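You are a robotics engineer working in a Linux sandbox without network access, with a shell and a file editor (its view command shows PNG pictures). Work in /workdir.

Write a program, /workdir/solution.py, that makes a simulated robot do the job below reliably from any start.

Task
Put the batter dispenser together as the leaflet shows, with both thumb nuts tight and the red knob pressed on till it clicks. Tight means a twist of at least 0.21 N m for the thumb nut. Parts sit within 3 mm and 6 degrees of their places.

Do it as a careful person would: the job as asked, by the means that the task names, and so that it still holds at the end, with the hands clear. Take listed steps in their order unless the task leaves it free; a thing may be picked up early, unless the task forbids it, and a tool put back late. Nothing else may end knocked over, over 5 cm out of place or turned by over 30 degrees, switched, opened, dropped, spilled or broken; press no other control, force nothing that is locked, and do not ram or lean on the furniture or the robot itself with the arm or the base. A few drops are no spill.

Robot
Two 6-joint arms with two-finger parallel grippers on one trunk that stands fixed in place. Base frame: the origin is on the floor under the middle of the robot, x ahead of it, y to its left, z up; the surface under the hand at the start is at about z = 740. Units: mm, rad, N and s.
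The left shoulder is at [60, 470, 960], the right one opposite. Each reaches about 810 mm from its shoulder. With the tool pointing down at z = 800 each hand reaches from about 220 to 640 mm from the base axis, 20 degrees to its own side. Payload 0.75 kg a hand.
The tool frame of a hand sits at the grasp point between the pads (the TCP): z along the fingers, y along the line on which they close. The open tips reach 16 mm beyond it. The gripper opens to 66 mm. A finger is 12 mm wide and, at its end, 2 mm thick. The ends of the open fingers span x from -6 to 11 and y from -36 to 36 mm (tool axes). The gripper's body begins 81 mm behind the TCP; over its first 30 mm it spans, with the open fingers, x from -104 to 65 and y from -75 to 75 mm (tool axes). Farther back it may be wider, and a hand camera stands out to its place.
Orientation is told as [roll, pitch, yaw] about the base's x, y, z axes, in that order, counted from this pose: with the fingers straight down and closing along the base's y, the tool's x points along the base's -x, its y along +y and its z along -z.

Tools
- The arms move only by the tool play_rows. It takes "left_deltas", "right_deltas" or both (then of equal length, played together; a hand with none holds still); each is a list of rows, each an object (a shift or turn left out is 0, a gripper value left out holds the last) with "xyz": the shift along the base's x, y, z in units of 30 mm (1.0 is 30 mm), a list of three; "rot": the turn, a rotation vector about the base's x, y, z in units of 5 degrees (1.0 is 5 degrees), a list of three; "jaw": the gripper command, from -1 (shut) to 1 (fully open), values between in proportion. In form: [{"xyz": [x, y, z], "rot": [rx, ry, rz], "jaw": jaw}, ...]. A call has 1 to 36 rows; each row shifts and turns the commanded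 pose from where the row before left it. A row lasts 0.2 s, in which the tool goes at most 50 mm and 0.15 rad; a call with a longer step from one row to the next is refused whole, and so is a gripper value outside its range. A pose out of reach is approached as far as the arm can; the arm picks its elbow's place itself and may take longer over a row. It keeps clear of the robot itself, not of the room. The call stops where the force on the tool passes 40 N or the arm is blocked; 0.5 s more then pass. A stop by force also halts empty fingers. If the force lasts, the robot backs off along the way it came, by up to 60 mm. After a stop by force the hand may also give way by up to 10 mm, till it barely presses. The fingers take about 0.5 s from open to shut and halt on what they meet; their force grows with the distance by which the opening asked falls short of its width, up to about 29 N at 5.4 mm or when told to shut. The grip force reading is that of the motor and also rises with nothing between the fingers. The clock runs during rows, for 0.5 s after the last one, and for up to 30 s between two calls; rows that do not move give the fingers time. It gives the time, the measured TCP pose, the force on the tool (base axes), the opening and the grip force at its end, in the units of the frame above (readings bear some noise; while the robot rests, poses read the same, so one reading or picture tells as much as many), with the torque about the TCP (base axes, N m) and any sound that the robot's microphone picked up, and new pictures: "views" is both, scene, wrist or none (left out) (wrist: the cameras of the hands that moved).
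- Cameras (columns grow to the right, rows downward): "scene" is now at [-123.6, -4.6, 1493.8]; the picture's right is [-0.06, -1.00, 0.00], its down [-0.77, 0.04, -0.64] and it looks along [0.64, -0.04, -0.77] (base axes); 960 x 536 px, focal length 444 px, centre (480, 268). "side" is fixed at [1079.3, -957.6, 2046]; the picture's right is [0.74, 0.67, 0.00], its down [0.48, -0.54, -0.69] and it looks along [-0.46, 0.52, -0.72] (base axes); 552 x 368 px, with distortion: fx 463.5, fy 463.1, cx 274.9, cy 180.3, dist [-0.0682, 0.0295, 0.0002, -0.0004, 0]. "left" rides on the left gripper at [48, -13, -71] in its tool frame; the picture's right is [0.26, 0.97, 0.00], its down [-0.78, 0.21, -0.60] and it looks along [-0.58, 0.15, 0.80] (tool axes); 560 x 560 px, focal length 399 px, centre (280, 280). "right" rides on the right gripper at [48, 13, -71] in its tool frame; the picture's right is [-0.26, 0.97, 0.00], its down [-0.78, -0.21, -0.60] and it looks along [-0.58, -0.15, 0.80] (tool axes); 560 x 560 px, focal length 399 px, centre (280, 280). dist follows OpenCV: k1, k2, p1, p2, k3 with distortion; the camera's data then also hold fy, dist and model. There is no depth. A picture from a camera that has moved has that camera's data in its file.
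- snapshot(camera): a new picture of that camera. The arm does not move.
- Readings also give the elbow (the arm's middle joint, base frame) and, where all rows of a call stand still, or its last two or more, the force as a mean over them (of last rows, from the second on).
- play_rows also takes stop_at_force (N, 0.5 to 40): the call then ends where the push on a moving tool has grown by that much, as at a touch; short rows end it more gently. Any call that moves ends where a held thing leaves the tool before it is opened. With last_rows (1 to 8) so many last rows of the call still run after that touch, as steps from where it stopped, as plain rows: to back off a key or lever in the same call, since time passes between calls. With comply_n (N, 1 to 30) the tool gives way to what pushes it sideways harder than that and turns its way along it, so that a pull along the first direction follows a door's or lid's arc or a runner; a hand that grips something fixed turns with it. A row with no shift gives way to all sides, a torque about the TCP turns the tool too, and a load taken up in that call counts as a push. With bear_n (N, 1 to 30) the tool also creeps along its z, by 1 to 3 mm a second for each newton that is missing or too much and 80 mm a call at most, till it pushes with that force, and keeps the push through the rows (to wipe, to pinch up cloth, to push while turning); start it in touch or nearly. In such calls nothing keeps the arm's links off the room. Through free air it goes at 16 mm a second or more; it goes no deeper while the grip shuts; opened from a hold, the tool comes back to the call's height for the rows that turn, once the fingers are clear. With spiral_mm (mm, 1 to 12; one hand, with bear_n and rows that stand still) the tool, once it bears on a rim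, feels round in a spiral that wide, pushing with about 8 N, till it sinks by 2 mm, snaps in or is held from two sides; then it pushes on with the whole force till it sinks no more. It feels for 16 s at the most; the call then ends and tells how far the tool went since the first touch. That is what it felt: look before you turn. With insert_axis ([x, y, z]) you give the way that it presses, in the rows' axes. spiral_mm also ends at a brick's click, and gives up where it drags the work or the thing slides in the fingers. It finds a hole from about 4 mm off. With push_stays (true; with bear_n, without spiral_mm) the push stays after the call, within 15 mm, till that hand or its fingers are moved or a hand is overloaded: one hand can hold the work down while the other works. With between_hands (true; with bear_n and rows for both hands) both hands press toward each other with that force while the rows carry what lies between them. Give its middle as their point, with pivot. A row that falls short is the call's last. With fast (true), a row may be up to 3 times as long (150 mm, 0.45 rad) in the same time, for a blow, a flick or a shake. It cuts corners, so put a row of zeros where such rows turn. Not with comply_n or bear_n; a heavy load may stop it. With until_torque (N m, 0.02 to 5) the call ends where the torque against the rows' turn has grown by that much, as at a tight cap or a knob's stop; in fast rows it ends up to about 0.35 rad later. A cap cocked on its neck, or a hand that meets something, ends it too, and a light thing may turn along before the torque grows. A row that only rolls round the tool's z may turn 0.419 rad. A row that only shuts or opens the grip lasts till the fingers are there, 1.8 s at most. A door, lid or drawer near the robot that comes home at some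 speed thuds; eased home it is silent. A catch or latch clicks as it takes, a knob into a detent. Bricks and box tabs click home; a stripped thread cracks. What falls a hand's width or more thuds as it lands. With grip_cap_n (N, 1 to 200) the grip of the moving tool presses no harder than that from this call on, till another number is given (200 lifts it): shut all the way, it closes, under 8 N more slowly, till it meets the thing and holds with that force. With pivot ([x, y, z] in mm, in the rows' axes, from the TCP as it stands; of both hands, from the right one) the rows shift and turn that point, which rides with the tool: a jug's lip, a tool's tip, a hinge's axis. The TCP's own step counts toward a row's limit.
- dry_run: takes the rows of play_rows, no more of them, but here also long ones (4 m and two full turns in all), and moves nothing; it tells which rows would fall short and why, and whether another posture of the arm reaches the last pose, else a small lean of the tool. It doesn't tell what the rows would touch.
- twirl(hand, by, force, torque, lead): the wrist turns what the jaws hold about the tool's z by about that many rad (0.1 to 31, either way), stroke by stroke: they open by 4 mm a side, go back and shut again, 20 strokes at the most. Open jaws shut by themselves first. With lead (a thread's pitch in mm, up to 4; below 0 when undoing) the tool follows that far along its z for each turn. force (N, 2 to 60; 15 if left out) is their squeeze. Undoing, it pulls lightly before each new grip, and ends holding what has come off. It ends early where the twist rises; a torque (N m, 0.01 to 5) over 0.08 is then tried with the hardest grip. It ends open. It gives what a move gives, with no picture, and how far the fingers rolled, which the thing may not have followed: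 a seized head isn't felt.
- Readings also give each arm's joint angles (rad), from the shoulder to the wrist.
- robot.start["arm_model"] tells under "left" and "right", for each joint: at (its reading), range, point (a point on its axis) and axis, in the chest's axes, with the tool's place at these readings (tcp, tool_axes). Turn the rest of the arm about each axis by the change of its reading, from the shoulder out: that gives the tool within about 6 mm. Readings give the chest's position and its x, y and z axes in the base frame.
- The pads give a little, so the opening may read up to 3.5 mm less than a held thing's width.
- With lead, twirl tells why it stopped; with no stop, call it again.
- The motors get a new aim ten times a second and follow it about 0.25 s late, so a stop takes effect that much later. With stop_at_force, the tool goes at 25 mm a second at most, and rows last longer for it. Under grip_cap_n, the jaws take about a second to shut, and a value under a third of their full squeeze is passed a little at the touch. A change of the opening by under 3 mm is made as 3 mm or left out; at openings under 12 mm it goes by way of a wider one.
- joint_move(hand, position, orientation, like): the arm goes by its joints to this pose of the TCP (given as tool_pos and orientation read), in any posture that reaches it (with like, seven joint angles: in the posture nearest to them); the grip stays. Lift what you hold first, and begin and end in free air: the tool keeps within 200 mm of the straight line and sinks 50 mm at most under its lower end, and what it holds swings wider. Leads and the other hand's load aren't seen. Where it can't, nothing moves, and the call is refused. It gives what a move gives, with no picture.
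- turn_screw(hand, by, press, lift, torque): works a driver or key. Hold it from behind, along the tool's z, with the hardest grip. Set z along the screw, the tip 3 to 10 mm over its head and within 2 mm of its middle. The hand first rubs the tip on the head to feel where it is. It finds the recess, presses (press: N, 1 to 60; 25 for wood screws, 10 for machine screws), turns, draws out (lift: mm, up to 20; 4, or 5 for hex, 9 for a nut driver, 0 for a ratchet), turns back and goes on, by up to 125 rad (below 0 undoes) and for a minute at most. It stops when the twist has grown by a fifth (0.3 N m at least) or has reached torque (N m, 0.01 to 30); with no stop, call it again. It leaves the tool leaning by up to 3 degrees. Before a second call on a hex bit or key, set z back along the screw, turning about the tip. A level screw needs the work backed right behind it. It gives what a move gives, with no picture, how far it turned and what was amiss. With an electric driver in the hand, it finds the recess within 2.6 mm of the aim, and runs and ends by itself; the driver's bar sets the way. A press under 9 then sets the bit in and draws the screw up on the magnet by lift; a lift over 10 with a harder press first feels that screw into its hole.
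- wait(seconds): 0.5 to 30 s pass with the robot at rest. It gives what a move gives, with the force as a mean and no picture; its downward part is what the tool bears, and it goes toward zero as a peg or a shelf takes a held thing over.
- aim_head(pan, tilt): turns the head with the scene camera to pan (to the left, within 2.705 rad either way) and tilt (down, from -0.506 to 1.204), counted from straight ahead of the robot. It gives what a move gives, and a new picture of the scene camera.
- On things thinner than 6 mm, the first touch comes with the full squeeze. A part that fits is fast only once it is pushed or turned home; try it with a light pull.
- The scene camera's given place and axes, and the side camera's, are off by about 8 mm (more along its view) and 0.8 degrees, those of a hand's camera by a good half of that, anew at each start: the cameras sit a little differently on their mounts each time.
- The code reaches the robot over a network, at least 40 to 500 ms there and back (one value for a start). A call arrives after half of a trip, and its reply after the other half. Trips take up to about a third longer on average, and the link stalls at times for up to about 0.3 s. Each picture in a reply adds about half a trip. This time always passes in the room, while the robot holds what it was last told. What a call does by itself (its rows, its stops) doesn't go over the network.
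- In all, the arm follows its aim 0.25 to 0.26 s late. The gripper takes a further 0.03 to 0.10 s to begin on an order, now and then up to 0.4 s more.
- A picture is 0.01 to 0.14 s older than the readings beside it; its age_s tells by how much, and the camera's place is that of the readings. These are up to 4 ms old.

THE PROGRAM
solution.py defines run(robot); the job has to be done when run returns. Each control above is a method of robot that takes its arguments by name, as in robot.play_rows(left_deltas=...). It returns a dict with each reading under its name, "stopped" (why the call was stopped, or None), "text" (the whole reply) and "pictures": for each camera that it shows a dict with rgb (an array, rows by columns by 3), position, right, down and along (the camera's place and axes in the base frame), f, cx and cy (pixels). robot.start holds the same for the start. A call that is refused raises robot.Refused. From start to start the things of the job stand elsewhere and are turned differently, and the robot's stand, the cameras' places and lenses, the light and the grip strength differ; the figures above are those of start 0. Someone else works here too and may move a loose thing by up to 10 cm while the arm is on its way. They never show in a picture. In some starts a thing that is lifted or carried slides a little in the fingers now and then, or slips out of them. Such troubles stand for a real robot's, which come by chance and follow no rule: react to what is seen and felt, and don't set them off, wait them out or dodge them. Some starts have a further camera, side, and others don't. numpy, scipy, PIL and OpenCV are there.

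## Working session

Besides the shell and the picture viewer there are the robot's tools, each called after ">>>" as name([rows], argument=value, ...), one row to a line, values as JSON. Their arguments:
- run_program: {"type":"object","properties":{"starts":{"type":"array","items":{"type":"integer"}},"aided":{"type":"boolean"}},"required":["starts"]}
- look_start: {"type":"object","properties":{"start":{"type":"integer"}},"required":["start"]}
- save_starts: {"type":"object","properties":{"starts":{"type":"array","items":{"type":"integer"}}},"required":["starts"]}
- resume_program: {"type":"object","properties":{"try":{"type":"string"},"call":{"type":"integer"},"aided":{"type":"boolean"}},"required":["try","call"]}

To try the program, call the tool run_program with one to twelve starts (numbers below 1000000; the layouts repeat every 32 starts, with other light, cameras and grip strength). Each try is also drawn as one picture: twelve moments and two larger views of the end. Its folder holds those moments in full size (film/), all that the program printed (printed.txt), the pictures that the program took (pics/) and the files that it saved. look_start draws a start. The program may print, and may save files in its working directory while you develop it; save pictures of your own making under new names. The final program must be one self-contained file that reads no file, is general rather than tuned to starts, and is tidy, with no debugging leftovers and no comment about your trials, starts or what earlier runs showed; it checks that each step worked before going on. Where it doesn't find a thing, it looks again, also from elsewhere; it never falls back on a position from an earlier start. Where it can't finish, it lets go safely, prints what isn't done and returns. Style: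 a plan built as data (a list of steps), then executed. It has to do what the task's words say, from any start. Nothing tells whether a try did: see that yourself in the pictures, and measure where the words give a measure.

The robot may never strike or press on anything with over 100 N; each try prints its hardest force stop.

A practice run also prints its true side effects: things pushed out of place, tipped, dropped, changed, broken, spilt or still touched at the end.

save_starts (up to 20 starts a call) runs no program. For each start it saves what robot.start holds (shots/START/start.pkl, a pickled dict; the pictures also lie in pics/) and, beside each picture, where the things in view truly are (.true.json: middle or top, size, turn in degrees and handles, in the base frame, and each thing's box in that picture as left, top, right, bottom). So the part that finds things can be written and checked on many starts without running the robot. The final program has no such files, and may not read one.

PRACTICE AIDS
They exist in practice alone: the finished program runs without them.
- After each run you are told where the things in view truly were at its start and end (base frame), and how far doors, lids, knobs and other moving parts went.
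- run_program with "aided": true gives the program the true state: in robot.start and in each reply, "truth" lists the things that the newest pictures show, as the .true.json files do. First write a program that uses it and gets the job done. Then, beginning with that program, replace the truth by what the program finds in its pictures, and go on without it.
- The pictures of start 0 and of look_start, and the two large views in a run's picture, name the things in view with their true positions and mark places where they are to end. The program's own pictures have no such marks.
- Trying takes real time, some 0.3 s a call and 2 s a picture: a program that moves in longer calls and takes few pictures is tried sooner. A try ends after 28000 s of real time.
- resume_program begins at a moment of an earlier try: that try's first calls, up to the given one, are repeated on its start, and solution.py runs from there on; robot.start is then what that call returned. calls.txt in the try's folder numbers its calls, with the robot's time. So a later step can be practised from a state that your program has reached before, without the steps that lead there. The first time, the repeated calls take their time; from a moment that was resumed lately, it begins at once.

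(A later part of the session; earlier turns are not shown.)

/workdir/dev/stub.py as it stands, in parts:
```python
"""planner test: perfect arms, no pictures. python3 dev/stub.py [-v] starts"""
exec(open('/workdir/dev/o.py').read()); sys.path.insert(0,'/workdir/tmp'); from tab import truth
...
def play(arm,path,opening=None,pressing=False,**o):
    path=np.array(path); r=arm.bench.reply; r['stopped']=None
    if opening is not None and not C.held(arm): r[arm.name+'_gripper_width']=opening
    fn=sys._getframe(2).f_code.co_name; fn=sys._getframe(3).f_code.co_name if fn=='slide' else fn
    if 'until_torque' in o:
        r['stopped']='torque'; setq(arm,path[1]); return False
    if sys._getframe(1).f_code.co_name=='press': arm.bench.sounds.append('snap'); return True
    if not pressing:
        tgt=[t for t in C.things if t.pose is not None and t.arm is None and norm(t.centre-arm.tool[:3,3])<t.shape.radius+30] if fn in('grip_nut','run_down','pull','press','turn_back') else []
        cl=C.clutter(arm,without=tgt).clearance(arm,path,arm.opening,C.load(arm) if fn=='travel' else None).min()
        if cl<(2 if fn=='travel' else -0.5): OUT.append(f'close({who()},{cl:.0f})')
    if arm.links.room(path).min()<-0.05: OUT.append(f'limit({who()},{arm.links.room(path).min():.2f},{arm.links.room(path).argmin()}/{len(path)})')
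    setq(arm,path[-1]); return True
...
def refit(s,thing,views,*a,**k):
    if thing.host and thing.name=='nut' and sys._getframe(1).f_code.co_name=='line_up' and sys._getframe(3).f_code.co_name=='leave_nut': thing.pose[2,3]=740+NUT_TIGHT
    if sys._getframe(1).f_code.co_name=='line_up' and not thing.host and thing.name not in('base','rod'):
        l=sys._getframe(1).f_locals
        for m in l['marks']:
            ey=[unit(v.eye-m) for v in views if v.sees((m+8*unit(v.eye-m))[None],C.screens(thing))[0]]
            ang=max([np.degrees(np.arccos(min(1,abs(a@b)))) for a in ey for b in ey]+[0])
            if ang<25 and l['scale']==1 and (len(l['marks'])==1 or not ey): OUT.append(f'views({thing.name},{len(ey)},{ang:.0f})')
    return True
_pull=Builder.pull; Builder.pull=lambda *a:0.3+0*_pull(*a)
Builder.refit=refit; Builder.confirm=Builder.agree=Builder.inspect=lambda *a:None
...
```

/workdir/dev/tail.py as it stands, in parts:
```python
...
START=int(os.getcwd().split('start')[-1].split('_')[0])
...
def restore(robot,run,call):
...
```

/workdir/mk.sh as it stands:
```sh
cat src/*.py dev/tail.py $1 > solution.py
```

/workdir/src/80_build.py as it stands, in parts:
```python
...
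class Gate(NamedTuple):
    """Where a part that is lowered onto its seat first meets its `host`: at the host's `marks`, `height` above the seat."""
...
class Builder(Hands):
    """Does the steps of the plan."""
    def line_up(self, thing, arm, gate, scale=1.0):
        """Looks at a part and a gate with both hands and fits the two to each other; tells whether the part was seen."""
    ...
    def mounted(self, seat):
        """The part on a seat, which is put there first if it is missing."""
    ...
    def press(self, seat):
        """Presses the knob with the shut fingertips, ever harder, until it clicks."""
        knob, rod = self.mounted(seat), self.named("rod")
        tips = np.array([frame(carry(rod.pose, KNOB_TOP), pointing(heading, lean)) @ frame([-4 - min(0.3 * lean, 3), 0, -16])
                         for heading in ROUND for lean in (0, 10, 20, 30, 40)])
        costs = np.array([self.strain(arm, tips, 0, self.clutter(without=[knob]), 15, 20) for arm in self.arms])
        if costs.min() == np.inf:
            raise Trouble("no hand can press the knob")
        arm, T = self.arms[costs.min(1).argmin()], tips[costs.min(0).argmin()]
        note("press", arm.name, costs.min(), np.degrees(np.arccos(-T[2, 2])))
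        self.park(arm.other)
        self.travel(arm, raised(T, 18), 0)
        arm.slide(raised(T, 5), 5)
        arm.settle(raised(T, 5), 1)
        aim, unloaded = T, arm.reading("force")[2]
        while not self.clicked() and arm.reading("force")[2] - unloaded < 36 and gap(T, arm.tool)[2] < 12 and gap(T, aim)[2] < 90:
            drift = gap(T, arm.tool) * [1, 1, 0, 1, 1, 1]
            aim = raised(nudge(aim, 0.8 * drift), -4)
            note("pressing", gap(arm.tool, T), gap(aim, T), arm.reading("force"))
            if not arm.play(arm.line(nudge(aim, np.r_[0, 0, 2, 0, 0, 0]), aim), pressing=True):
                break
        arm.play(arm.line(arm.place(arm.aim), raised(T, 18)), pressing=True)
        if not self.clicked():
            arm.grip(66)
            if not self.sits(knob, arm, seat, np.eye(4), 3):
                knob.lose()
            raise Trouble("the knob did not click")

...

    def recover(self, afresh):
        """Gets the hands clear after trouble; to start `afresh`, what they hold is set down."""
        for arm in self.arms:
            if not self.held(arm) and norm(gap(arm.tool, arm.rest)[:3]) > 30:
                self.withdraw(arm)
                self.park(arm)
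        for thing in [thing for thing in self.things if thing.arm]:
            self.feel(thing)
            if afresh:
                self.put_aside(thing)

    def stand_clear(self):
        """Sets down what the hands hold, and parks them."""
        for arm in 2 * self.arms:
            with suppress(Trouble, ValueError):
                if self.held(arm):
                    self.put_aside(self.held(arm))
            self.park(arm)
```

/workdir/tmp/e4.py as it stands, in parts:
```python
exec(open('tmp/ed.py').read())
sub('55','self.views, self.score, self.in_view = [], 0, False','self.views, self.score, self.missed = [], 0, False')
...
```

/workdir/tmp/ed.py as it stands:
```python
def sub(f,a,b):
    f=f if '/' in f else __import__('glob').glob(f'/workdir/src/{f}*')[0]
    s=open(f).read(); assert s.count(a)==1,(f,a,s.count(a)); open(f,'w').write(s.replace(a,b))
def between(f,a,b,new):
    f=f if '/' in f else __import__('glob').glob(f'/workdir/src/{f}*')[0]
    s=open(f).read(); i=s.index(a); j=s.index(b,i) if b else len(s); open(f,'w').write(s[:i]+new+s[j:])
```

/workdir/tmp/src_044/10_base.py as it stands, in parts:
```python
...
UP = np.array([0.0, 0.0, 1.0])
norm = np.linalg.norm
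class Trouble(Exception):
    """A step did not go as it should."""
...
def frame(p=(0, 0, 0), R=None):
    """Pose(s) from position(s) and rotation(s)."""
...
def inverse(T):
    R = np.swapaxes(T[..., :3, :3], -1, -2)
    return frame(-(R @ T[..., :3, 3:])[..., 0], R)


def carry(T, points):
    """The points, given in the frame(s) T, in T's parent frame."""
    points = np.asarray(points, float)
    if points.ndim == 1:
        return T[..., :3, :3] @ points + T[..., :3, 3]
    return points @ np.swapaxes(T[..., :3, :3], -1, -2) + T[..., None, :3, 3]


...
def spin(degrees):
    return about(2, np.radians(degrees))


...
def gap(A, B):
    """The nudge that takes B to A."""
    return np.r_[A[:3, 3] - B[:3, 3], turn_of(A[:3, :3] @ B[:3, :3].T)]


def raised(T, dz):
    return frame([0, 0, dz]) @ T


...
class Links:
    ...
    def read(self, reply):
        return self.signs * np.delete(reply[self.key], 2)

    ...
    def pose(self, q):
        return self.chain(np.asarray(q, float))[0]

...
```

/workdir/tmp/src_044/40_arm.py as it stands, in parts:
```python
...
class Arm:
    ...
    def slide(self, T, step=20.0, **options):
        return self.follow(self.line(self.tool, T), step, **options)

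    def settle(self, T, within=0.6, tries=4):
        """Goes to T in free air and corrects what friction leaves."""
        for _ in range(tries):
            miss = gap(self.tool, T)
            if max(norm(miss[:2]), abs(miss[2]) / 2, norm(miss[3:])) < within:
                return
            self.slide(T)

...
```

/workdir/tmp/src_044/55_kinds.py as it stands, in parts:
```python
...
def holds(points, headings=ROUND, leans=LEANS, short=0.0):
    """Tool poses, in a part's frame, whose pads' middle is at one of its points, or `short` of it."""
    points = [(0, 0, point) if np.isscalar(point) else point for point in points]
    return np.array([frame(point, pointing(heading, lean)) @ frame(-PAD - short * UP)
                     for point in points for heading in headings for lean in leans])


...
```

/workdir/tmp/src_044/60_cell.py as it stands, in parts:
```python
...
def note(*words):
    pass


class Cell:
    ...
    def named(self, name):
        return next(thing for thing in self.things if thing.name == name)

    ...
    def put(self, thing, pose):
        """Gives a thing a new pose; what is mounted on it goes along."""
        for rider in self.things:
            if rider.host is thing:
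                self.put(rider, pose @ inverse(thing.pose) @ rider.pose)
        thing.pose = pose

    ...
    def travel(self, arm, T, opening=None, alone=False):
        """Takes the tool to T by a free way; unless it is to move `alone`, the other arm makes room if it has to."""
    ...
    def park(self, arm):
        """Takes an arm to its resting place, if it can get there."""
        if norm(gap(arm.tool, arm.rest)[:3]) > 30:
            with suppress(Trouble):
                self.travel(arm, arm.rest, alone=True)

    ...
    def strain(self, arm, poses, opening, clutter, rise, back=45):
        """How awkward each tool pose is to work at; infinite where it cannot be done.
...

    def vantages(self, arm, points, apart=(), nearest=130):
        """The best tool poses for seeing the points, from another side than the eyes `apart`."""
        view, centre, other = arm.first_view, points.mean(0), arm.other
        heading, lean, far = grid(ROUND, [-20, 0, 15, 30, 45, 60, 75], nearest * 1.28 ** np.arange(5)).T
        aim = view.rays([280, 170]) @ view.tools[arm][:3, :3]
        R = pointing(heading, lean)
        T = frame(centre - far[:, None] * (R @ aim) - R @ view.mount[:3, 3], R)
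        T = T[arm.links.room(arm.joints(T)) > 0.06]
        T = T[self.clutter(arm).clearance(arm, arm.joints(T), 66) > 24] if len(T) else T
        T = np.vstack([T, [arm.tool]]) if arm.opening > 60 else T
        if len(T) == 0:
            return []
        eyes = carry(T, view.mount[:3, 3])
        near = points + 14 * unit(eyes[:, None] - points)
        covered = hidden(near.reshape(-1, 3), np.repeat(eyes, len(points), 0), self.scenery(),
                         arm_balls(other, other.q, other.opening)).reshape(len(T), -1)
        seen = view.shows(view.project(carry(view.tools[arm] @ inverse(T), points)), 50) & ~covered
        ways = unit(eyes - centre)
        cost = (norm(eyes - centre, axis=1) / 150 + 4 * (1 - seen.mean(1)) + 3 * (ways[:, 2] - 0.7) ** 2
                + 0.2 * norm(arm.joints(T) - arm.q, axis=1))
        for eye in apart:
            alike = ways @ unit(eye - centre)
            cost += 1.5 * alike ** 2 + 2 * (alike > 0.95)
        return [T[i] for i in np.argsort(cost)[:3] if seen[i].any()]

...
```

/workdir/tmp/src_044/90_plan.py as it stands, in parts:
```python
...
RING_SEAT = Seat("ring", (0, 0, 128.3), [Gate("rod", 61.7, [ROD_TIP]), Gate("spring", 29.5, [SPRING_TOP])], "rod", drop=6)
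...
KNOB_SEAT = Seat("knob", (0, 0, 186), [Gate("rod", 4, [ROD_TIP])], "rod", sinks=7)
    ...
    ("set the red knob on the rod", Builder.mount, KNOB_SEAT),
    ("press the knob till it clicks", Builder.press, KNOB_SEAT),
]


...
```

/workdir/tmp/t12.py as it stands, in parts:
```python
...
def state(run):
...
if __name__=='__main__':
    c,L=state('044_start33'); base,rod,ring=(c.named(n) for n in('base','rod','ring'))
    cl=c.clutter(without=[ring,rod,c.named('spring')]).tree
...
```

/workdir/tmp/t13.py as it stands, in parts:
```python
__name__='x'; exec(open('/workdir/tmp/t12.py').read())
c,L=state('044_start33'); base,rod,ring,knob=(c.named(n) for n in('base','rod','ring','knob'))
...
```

```bash
cd /workdir; python3 - <<'E'
exec(open('tmp/ed.py').read())
sub('80','''    def recover(self, afresh):
''','''    def centre_ring(self, seat, within):
        """Reaches down on both sides of the bar and sets the ring back in the middle, if the work has shaken it aside."""
        ring, base = self.mounted(seat), self.named("base")
        grips, clutter = holds([10], [0, 180], [-35, -30, -25, 15, 20], short=3), self.clutter(without=[ring])
        for _ in range(4):
            home = base.pose @ frame(seat.at)
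            costs = np.array([self.strain(arm, home @ grips, 41, clutter, 0, 60) for arm in self.arms])
            if costs.min() == np.inf:
                raise Trouble("no hand can get at the ring")
            arm, grip = self.arms[costs.min(1).argmin()], grips[costs.min(0).argmin()]
            self.park(arm.other)
            self.travel(arm, home @ grip @ frame([0, 0, -60]), 41)
            ring.pose = home
            if not self.line_up(ring, arm, Gate("base", 0, [seat.at + 18 * UP])):
                raise Trouble("the ring is not to be seen")
            home = base.pose @ frame(seat.at)
            off = (ring.pose - home)[:3, 3] * [1, 1, 0]
            note("ring off", off, arm.name, costs.min(), grip[:3, 2])
            if norm(off) < within:
                return
            self.park(arm.other)
            along = (off @ home[:3, 0]) * home[:3, 0]
            arm.slide(frame(along) @ home @ grip, 8)
            arm.settle(frame(along) @ home @ grip, 0.8, 3)
            arm.grip(0, 6)
            note("pinched", arm.opening, gap(arm.tool, home @ grip))
            arm.settle(home @ grip, 0.6, 3)
            note("shifted", arm.opening, gap(arm.tool, home @ grip))
            arm.grip(41)
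            arm.slide(home @ grip @ frame([0, 0, -60]), 8)
        raise Trouble("the ring does not stay in the middle")

    def recover(self, afresh):
''')
E
cat > dev/e33.py <<'E'

def experiment(robot):
    c=restore(robot,f'044_start{START}',10**6)
    knob,rod=c.named('knob'),c.named('rod'); knob.pose=rod.pose@frame([0,0,126])
    _n=globals()['note']
    def note2(*w):
        _n(*w)
        if w[0] in('ring off','shifted','pinched'):
            T={t['name']:np.array(t['centre']) for t in LOG.snapshot(camera='scene').get('truth',[])}
            _n('   TRUE',*[(n[-4:],T[n]-[*T['dispenser base'][:2],0]) for n in('portion ring','valve rod','coil spring','bridge bar') if n in T],T['dispenser base'])
    globals()['note']=note2
    try: c.centre_ring(RING_SEAT,0.7)
    except Trouble as e: print(e)
    c.stand_clear()
E
sh mk.sh dev/e33.py
cat > tmp/t14.py <<'E'
__name__='x'; exec(open('/workdir/tmp/t12.py').read())
c,L=state('044_start33'); base,rod,ring,knob=(c.named(n) for n in('base','rod','ring','knob'))
knob.pose=rod.pose@frame([0,0,126]); P=base.pose
grips=holds([10], [0, 180], [-35, -30, -25, 15, 20], short=3)
for yaw in range(0,180,20):
    c.put(base,P@frame(R=spin(yaw))); cl=c.clutter(without=[ring]); home=base.pose@frame(RING_SEAT.at)
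    print(yaw,np.array([c.strain(arm,home@grips,41,cl,0,60) for arm in c.arms]).round(1).tolist())
E
python3 tmp/t14.py
```

```text
0 [[3.9, 2.9, 2.8, inf, inf, inf, inf, inf, 2.7, 1.7], [inf, inf, inf, 1.4, 1.6, 3.8, 2.8, 2.7, inf, inf]]
20 [[4.9, 4.7, inf, inf, inf, inf, inf, inf, 1.5, 1.6], [inf, inf, inf, 1.5, 1.7, 3.7, 2.7, 2.6, inf, inf]]
40 [[inf, inf, inf, inf, inf, inf, inf, inf, 1.4, 1.6], [inf, inf, inf, inf, 3.6, 4.6, 3.8, 3.8, inf, inf]]
60 [[3.9, 3.0, 2.9, inf, inf, inf, inf, inf, 1.9, 1.7], [4.0, 3.2, 3.3, inf, inf, inf, inf, inf, 3.3, 3.1]]
80 [[3.8, 2.8, 2.7, inf, inf, inf, inf, inf, inf, 2.0], [3.7, 2.7, 2.6, inf, inf, inf, inf, inf, 1.5, 1.8]]
100 [[4.0, 3.8, inf, inf, inf, inf, inf, inf, inf, inf], [3.8, 2.9, 2.8, inf, inf, inf, inf, inf, 1.5, 1.7]]
120 [[inf, inf, inf, inf, inf, inf, inf, inf, inf, inf], [4.0, 3.2, 3.8, inf, inf, inf, inf, inf, 1.4, 1.6]]
140 [[inf, inf, inf, inf, inf, inf, inf, inf, inf, inf], [inf, inf, inf, inf, inf, inf, inf, inf, 1.4, 1.6]]
160 [[inf, inf, inf, inf, inf, 3.8, 2.8, 2.7, inf, inf], [4.0, 3.0, 2.9, inf, inf, inf, inf, inf, 1.4, 1.7]]
```

>>> resume_program(try="044_start33", call=1016, aided=true)

```text
start 33: the program ran to its end; ended at 3426 s after 80 calls; force stops 0; side effects: none; picture: runs/045_start33/film.png
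truly, at the start (base frame, mm): dispenser base middle [423.0, -20.0, 759.0], turned -87.0 degrees; drip catcher middle [309.0, 282.0, 758.0], turned 114.0 degrees; square post middle [530.0, -195.0, 829.0], turned -90.0 degrees; square post middle [530.0, -270.0, 829.0], turned -90.0 degrees; batter funnel middle [505.0, 185.0, 800.0], turned -90.0 degrees; valve rod middle [435.0, -270.0, 815.0], turned -90.0 degrees; coil spring middle [456.0, -226.0, 763.0], turned -14.0 degrees; portion ring middle [540.0, -151.0, 757.0], turned -80.0 degrees; bridge bar middle [311.0, -28.0, 754.0], turned -92.0 degrees; thumb nut middle [255.0, -57.0, 748.0], turned -75.0 degrees; thumb nut middle [335.0, 147.0, 756.0], turned 78.0 degrees; lift knob middle [254.0, -176.0, 751.0], turned 4.0 degrees
truly, at the end (base frame, mm): dispenser base middle [423.0, -20.0, 759.0], turned -88.0 degrees; drip catcher middle [424.0, -22.0, 767.0], turned -35.0 degrees; square post middle [420.0, 58.0, 835.0], turned 0.0 degrees; square post middle [426.0, -98.0, 835.0], turned -90.0 degrees; batter funnel middle [424.0, -20.0, 846.0], turned -88.0 degrees; valve rod middle [424.0, -19.0, 863.0], turned -73.0 degrees; coil spring middle [424.0, -20.0, 883.0], turned 25.0 degrees; portion ring middle [424.0, -20.0, 877.0], turned -72.0 degrees; bridge bar middle [423.0, -20.0, 903.0], turned -88.0 degrees; thumb nut middle [426.0, -98.0, 915.0], turned -140.0 degrees; thumb nut middle [420.0, 58.0, 915.0], turned -53.0 degrees; lift knob middle [424.0, -19.0, 930.0], turned 37.0 degrees; number ball middle [315.0, 420.0, 762.0], turned -90.0 degrees; number ball middle [315.0, 365.0, 762.0], turned -90.0 degrees; number ball middle [315.0, 475.0, 762.0], turned -90.0 degrees; number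 ball middle [370.0, 393.0, 762.0], turned -90.0 degrees
the ring does not stay in the middle
calls 80 cpu 16 MB 152 heard []
```

```bash
cd /workdir; cut -c1-200 runs/045_start33/notes.txt | grep -v agree
```

```text
[9] refit base 1.0 [-0.03 -0.03 -0.   -0.    0.02  0.02] 0.66 307
[9] refit ring 8.0 [ 1.8   0.92 -0.84 -1.46  5.62  0.01] 0.71 240
[9]   lined [-0.02  0.03  0.03  0.01  0.01  0.08] [-0.03 -0.14 -0.06 -0.43  0.26  0.04]
[9] ring off [ 0.84  0.46 -0.  ] right 1.43 [ 0.26  0.   -0.97]
[10]    TRUE ('ring', array([  3.,   1., 877.])) (' rod', array([  1.,   1., 863.])) ('ring', array([  2.,   1., 883.])) (' bar', array([  0.,   0., 903.])) [423. -20. 759.]
[15] pinched 26.0 [ 0.16  0.16 -0.93 -0.03  0.13  0.01]
[16]    TRUE ('ring', array([  1.,   1., 877.])) (' rod', array([  1.,   1., 863.])) ('ring', array([  2.,   1., 883.])) (' bar', array([  0.,   0., 903.])) [423. -20. 759.]
[16] shifted 26.0 [ 0.16  0.16 -0.93 -0.03  0.13  0.01]
[17]    TRUE ('ring', array([  1.,   1., 877.])) (' rod', array([  1.,   1., 863.])) ('ring', array([  2.,   1., 883.])) (' bar', array([  0.,   0., 903.])) [423. -20. 759.]
[26] refit base 1.0 [-0.04 -0.03 -0.02 -0.    0.01 -0.04] 0.67 309
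[26] refit ring 8.0 [-0.35  1.58 -0.6   1.21  5.73  0.02] 0.67 297
[26]   lined [-0.01  0.01 -0.01  0.    0.01  0.03] [-0.04 -0.18 -0.15  0.27  0.18 -0.02]
[26] ring off [-1.34  1.63 -0.  ] right 1.25 [ 0.26  0.   -0.97]
[27]    TRUE ('ring', array([  1.,   1., 877.])) (' rod', array([  1.,   1., 863.])) ('ring', array([  2.,   1., 883.])) (' bar', array([  0.,   0., 903.])) [423. -20. 759.]
[32] pinched 25.8 [ 0.41  2.53  2.11  0.12 -0.28 -0.17]
[33]    TRUE ('ring', array([  2.,   2., 877.])) (' rod', array([  1.,   1., 863.])) ('ring', array([  2.,   1., 883.])) (' bar', array([  0.,   0., 903.])) [423. -20. 759.]
[36] shifted 25.8 [-0.08  0.49  2.54  0.18  0.04  0.16]
[37]    TRUE ('ring', array([  1.,   0., 877.])) (' rod', array([  1.,   1., 863.])) ('ring', array([  2.,   1., 883.])) (' bar', array([  0.,   0., 903.])) [423. -20. 759.]
[46] refit base 1.0 [-0.06  0.02  0.02  0.01  0.02 -0.08] 0.68 311
[46] refit ring 2.0 [-0.55  0.17  0.79  0.99  1.79 -0.  ] 0.66 320
[46]   lined [-0.02  0.02 -0.01  0.01  0.01  0.  ] [-0.15 -0.01  0.02  0.5   0.18 -0.01]
[46] ring off [-1.01  0.4   0.  ] right 1.24 [ 0.26  0.   -0.97]
[47]    TRUE ('ring', array([  1.,  -1., 877.])) (' rod', array([  1.,   1., 863.])) ('ring', array([  1.,   0., 883.])) (' bar', array([  0.,   0., 903.])) [423. -20. 759.]
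[54] pinched 25.6 [-1.96  0.62 -1.29 -0.3   0.25  0.01]
[55]    TRUE ('ring', array([  0.,  -1., 877.])) (' rod', array([  1.,   1., 863.])) ('ring', array([  1.,   0., 883.])) (' bar', array([  0.,   0., 903.])) [423. -20. 759.]
[58] shifted 25.6 [-0.21 -0.87 -0.91  0.05  0.14 -0.15]
[59]    TRUE ('ring', array([  1.,  -2., 877.])) (' rod', array([  1.,   0., 863.])) ('ring', array([  1.,  -1., 883.])) (' bar', array([  0.,   0., 903.])) [423. -20. 759.]
[68] refit base 1.0 [-0.06 -0.05 -0.01 -0.    0.03 -0.05] 0.68 310
[68] refit ring 2.0 [-0.01 -0.52  0.3   1.58  2.66  0.  ] 0.65 305
[68]   lined [-0.03  0.02  0.    0.01  0.01  0.02] [-0.44  0.05 -0.04  0.57  1.29  0.01]
[68] ring off [-1.06 -0.13  0.  ] right 1.26 [ 0.26  0.   -0.97]
[69]    TRUE ('ring', array([  1.,  -1., 877.])) (' rod', array([  1.,   1., 863.])) ('ring', array([  1.,   0., 883.])) (' bar', array([  0.,   0., 903.])) [423. -20. 759.]
[74] pinched 25.8 [ 0.   -0.38 -1.84 -0.    0.21 -0.39]
[75]    TRUE ('ring', array([  1.,  -1., 877.])) (' rod', array([  1.,   1., 863.])) ('ring', array([  1.,   0., 883.])) (' bar', array([  0.,   0., 903.])) [423. -20. 759.]
[76] shifted 25.8 [-0.09  0.47  0.84  0.13  0.02 -0.01]
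[77]    TRUE ('ring', array([  1.,   0., 880.])) (' rod', array([  1.,   1., 863.])) ('ring', array([  1.,   0., 883.])) (' bar', array([  0.,   0., 903.])) [423. -20. 759.]
```

```bash
cd /workdir; python3 - <<'E'
exec(open('tmp/ed.py').read())
between('80','    def centre_ring(','    def recover(','''    def centre_ring(self, seat, within):
        """Reaches down on both sides of the bar and sets the ring back in the middle, if the work has shaken it aside."""
        ring, base = self.mounted(seat), self.named("base")
        grips = frame(seat.at) @ holds([10], [0, 180], [-35, -30, -25, 15, 20], short=3)
        arm, best = self.easiest(base.pose @ grips, ring.kind.opening, self.clutter(without=[ring]), 0, 60)
        grip, above = grips[best], grips[best] @ frame([0, 0, -60])
        for _ in range(4):
            self.park(arm.other)
            self.travel(arm, base.pose @ above, ring.kind.opening)
            ring.pose = base.pose @ frame(seat.at)
            if not self.line_up(ring, arm, Gate("base", 0, [seat.at + 18 * UP])):
                raise Trouble("the ring is not to be seen")
            along, across, _ = carry(inverse(base.pose), ring.centre).clip(-3, 3)
            note("ring off", base.pose[:2, :2] @ [along, across], np.r_[along, across], arm.name, best)
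            if np.hypot(along, across) < within:
                return
            self.park(arm.other)
            if not arm.slide(base.pose @ frame([along, 0, 0]) @ grip, 8):
                raise Trouble("the hand met something near the ring")
            arm.settle(base.pose @ frame([along, 0, 0]) @ grip, 0.8, 3)
            arm.grip(0, 6)
            note("pinched", arm.opening, gap(arm.tool, base.pose @ grip))
            arm.settle(base.pose @ grip, 0.6, 3)
            note("shifted", arm.opening, gap(arm.tool, base.pose @ grip))
            arm.grip(ring.kind.opening)
            arm.slide(base.pose @ above, 8)
        raise Trouble("the ring does not stay in the middle")

''')
between('80','        costs = np.array([self.strain(arm, tips,','        self.park(arm.other)\n        self.travel(arm, raised(T, 18), 0)','''        arm, best = self.easiest(tips, 0, self.clutter(without=[knob]), 15, 20)
        T = tips[best]
        note("press", arm.name, 0, np.degrees(np.arccos(-T[2, 2])))
''')
sub('60','''    def vantages(self''','''    def easiest(self, poses, *conditions):
        """The arm, and the number of the tool pose, with the least strain."""
        costs = np.array([self.strain(arm, poses, *conditions) for arm in self.arms])
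        if costs.min() == np.inf:
            raise Trouble("no hand can get there")
        return self.arms[costs.min(1).argmin()], costs.min(0).argmin()

    def vantages(self''')
sub('90','''Builder.press, KNOB_SEAT),
''','''Builder.press, KNOB_SEAT),
    ("see that the red ring is still in the middle", Builder.centre_ring, RING_SEAT, 1.6),
''')
sub('dev/stub.py',"Builder.pull=lambda *a:0.3+0*_pull(*a)","Builder.pull=lambda *a:(_pull(*a),True)[1]")
sub('dev/stub.py',"    if sys._getframe(1).f_code.co_name=='line_up' and not thing.host","    if thing.name=='ring' and sys._getframe(2).f_code.co_name=='centre_ring' and sys._getframe(2).f_locals.get('along') is None: thing.pose=frame([2,1,0])@thing.pose\n    if sys._getframe(1).f_code.co_name=='line_up' and not thing.host")
sub('dev/stub.py',"'press','turn_back')","'press','turn_back','centre_ring')")
E
(timeout 560 python3 dev/stub.py 3 4 7 > tmp/s1.txt 2>&1 &  timeout 560 python3 dev/stub.py 9 11 12 > tmp/s2.txt 2>&1; wait); cat tmp/s1.txt tmp/s2.txt | cut -c1-400
```

```text
3 | 71s | post:r11 | l9@20 | r9@40 | r4@20 | l4@10
4 | 73s | post:linf | RELAY post 5 t0 | l5@40 | l9@20 | l4@10 | l4@40
7 | 89s | l9@0 | l9@20 | r4@10 | l4@0
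9 | 78s | cup:l6 | bar:r6 | nut:r5 | r5@40 | r9@10 | r4@0 | r4@40
11 | 87s | post:r6 | bar:r13 | RELAY bar 23 t0 | close(nd the studs:relay>pick>close_on>slide,-1) | l9@0 | r9@30 | r4@10 | l4@0
12 | 85s | RELAY nut 9 t0 | ring:l6 | l9@40 | r9@20 | r4@10 | l4@20
```

```bash
cd /workdir; sh mk.sh; rm -rf tmp/src_046; cp -r src tmp/src_046; python3 -c "import ast;ast.parse(open('solution.py').read())"; df -h . | tail -1
```

```text
/dev/vda        252G   11G   71G  13% /
```

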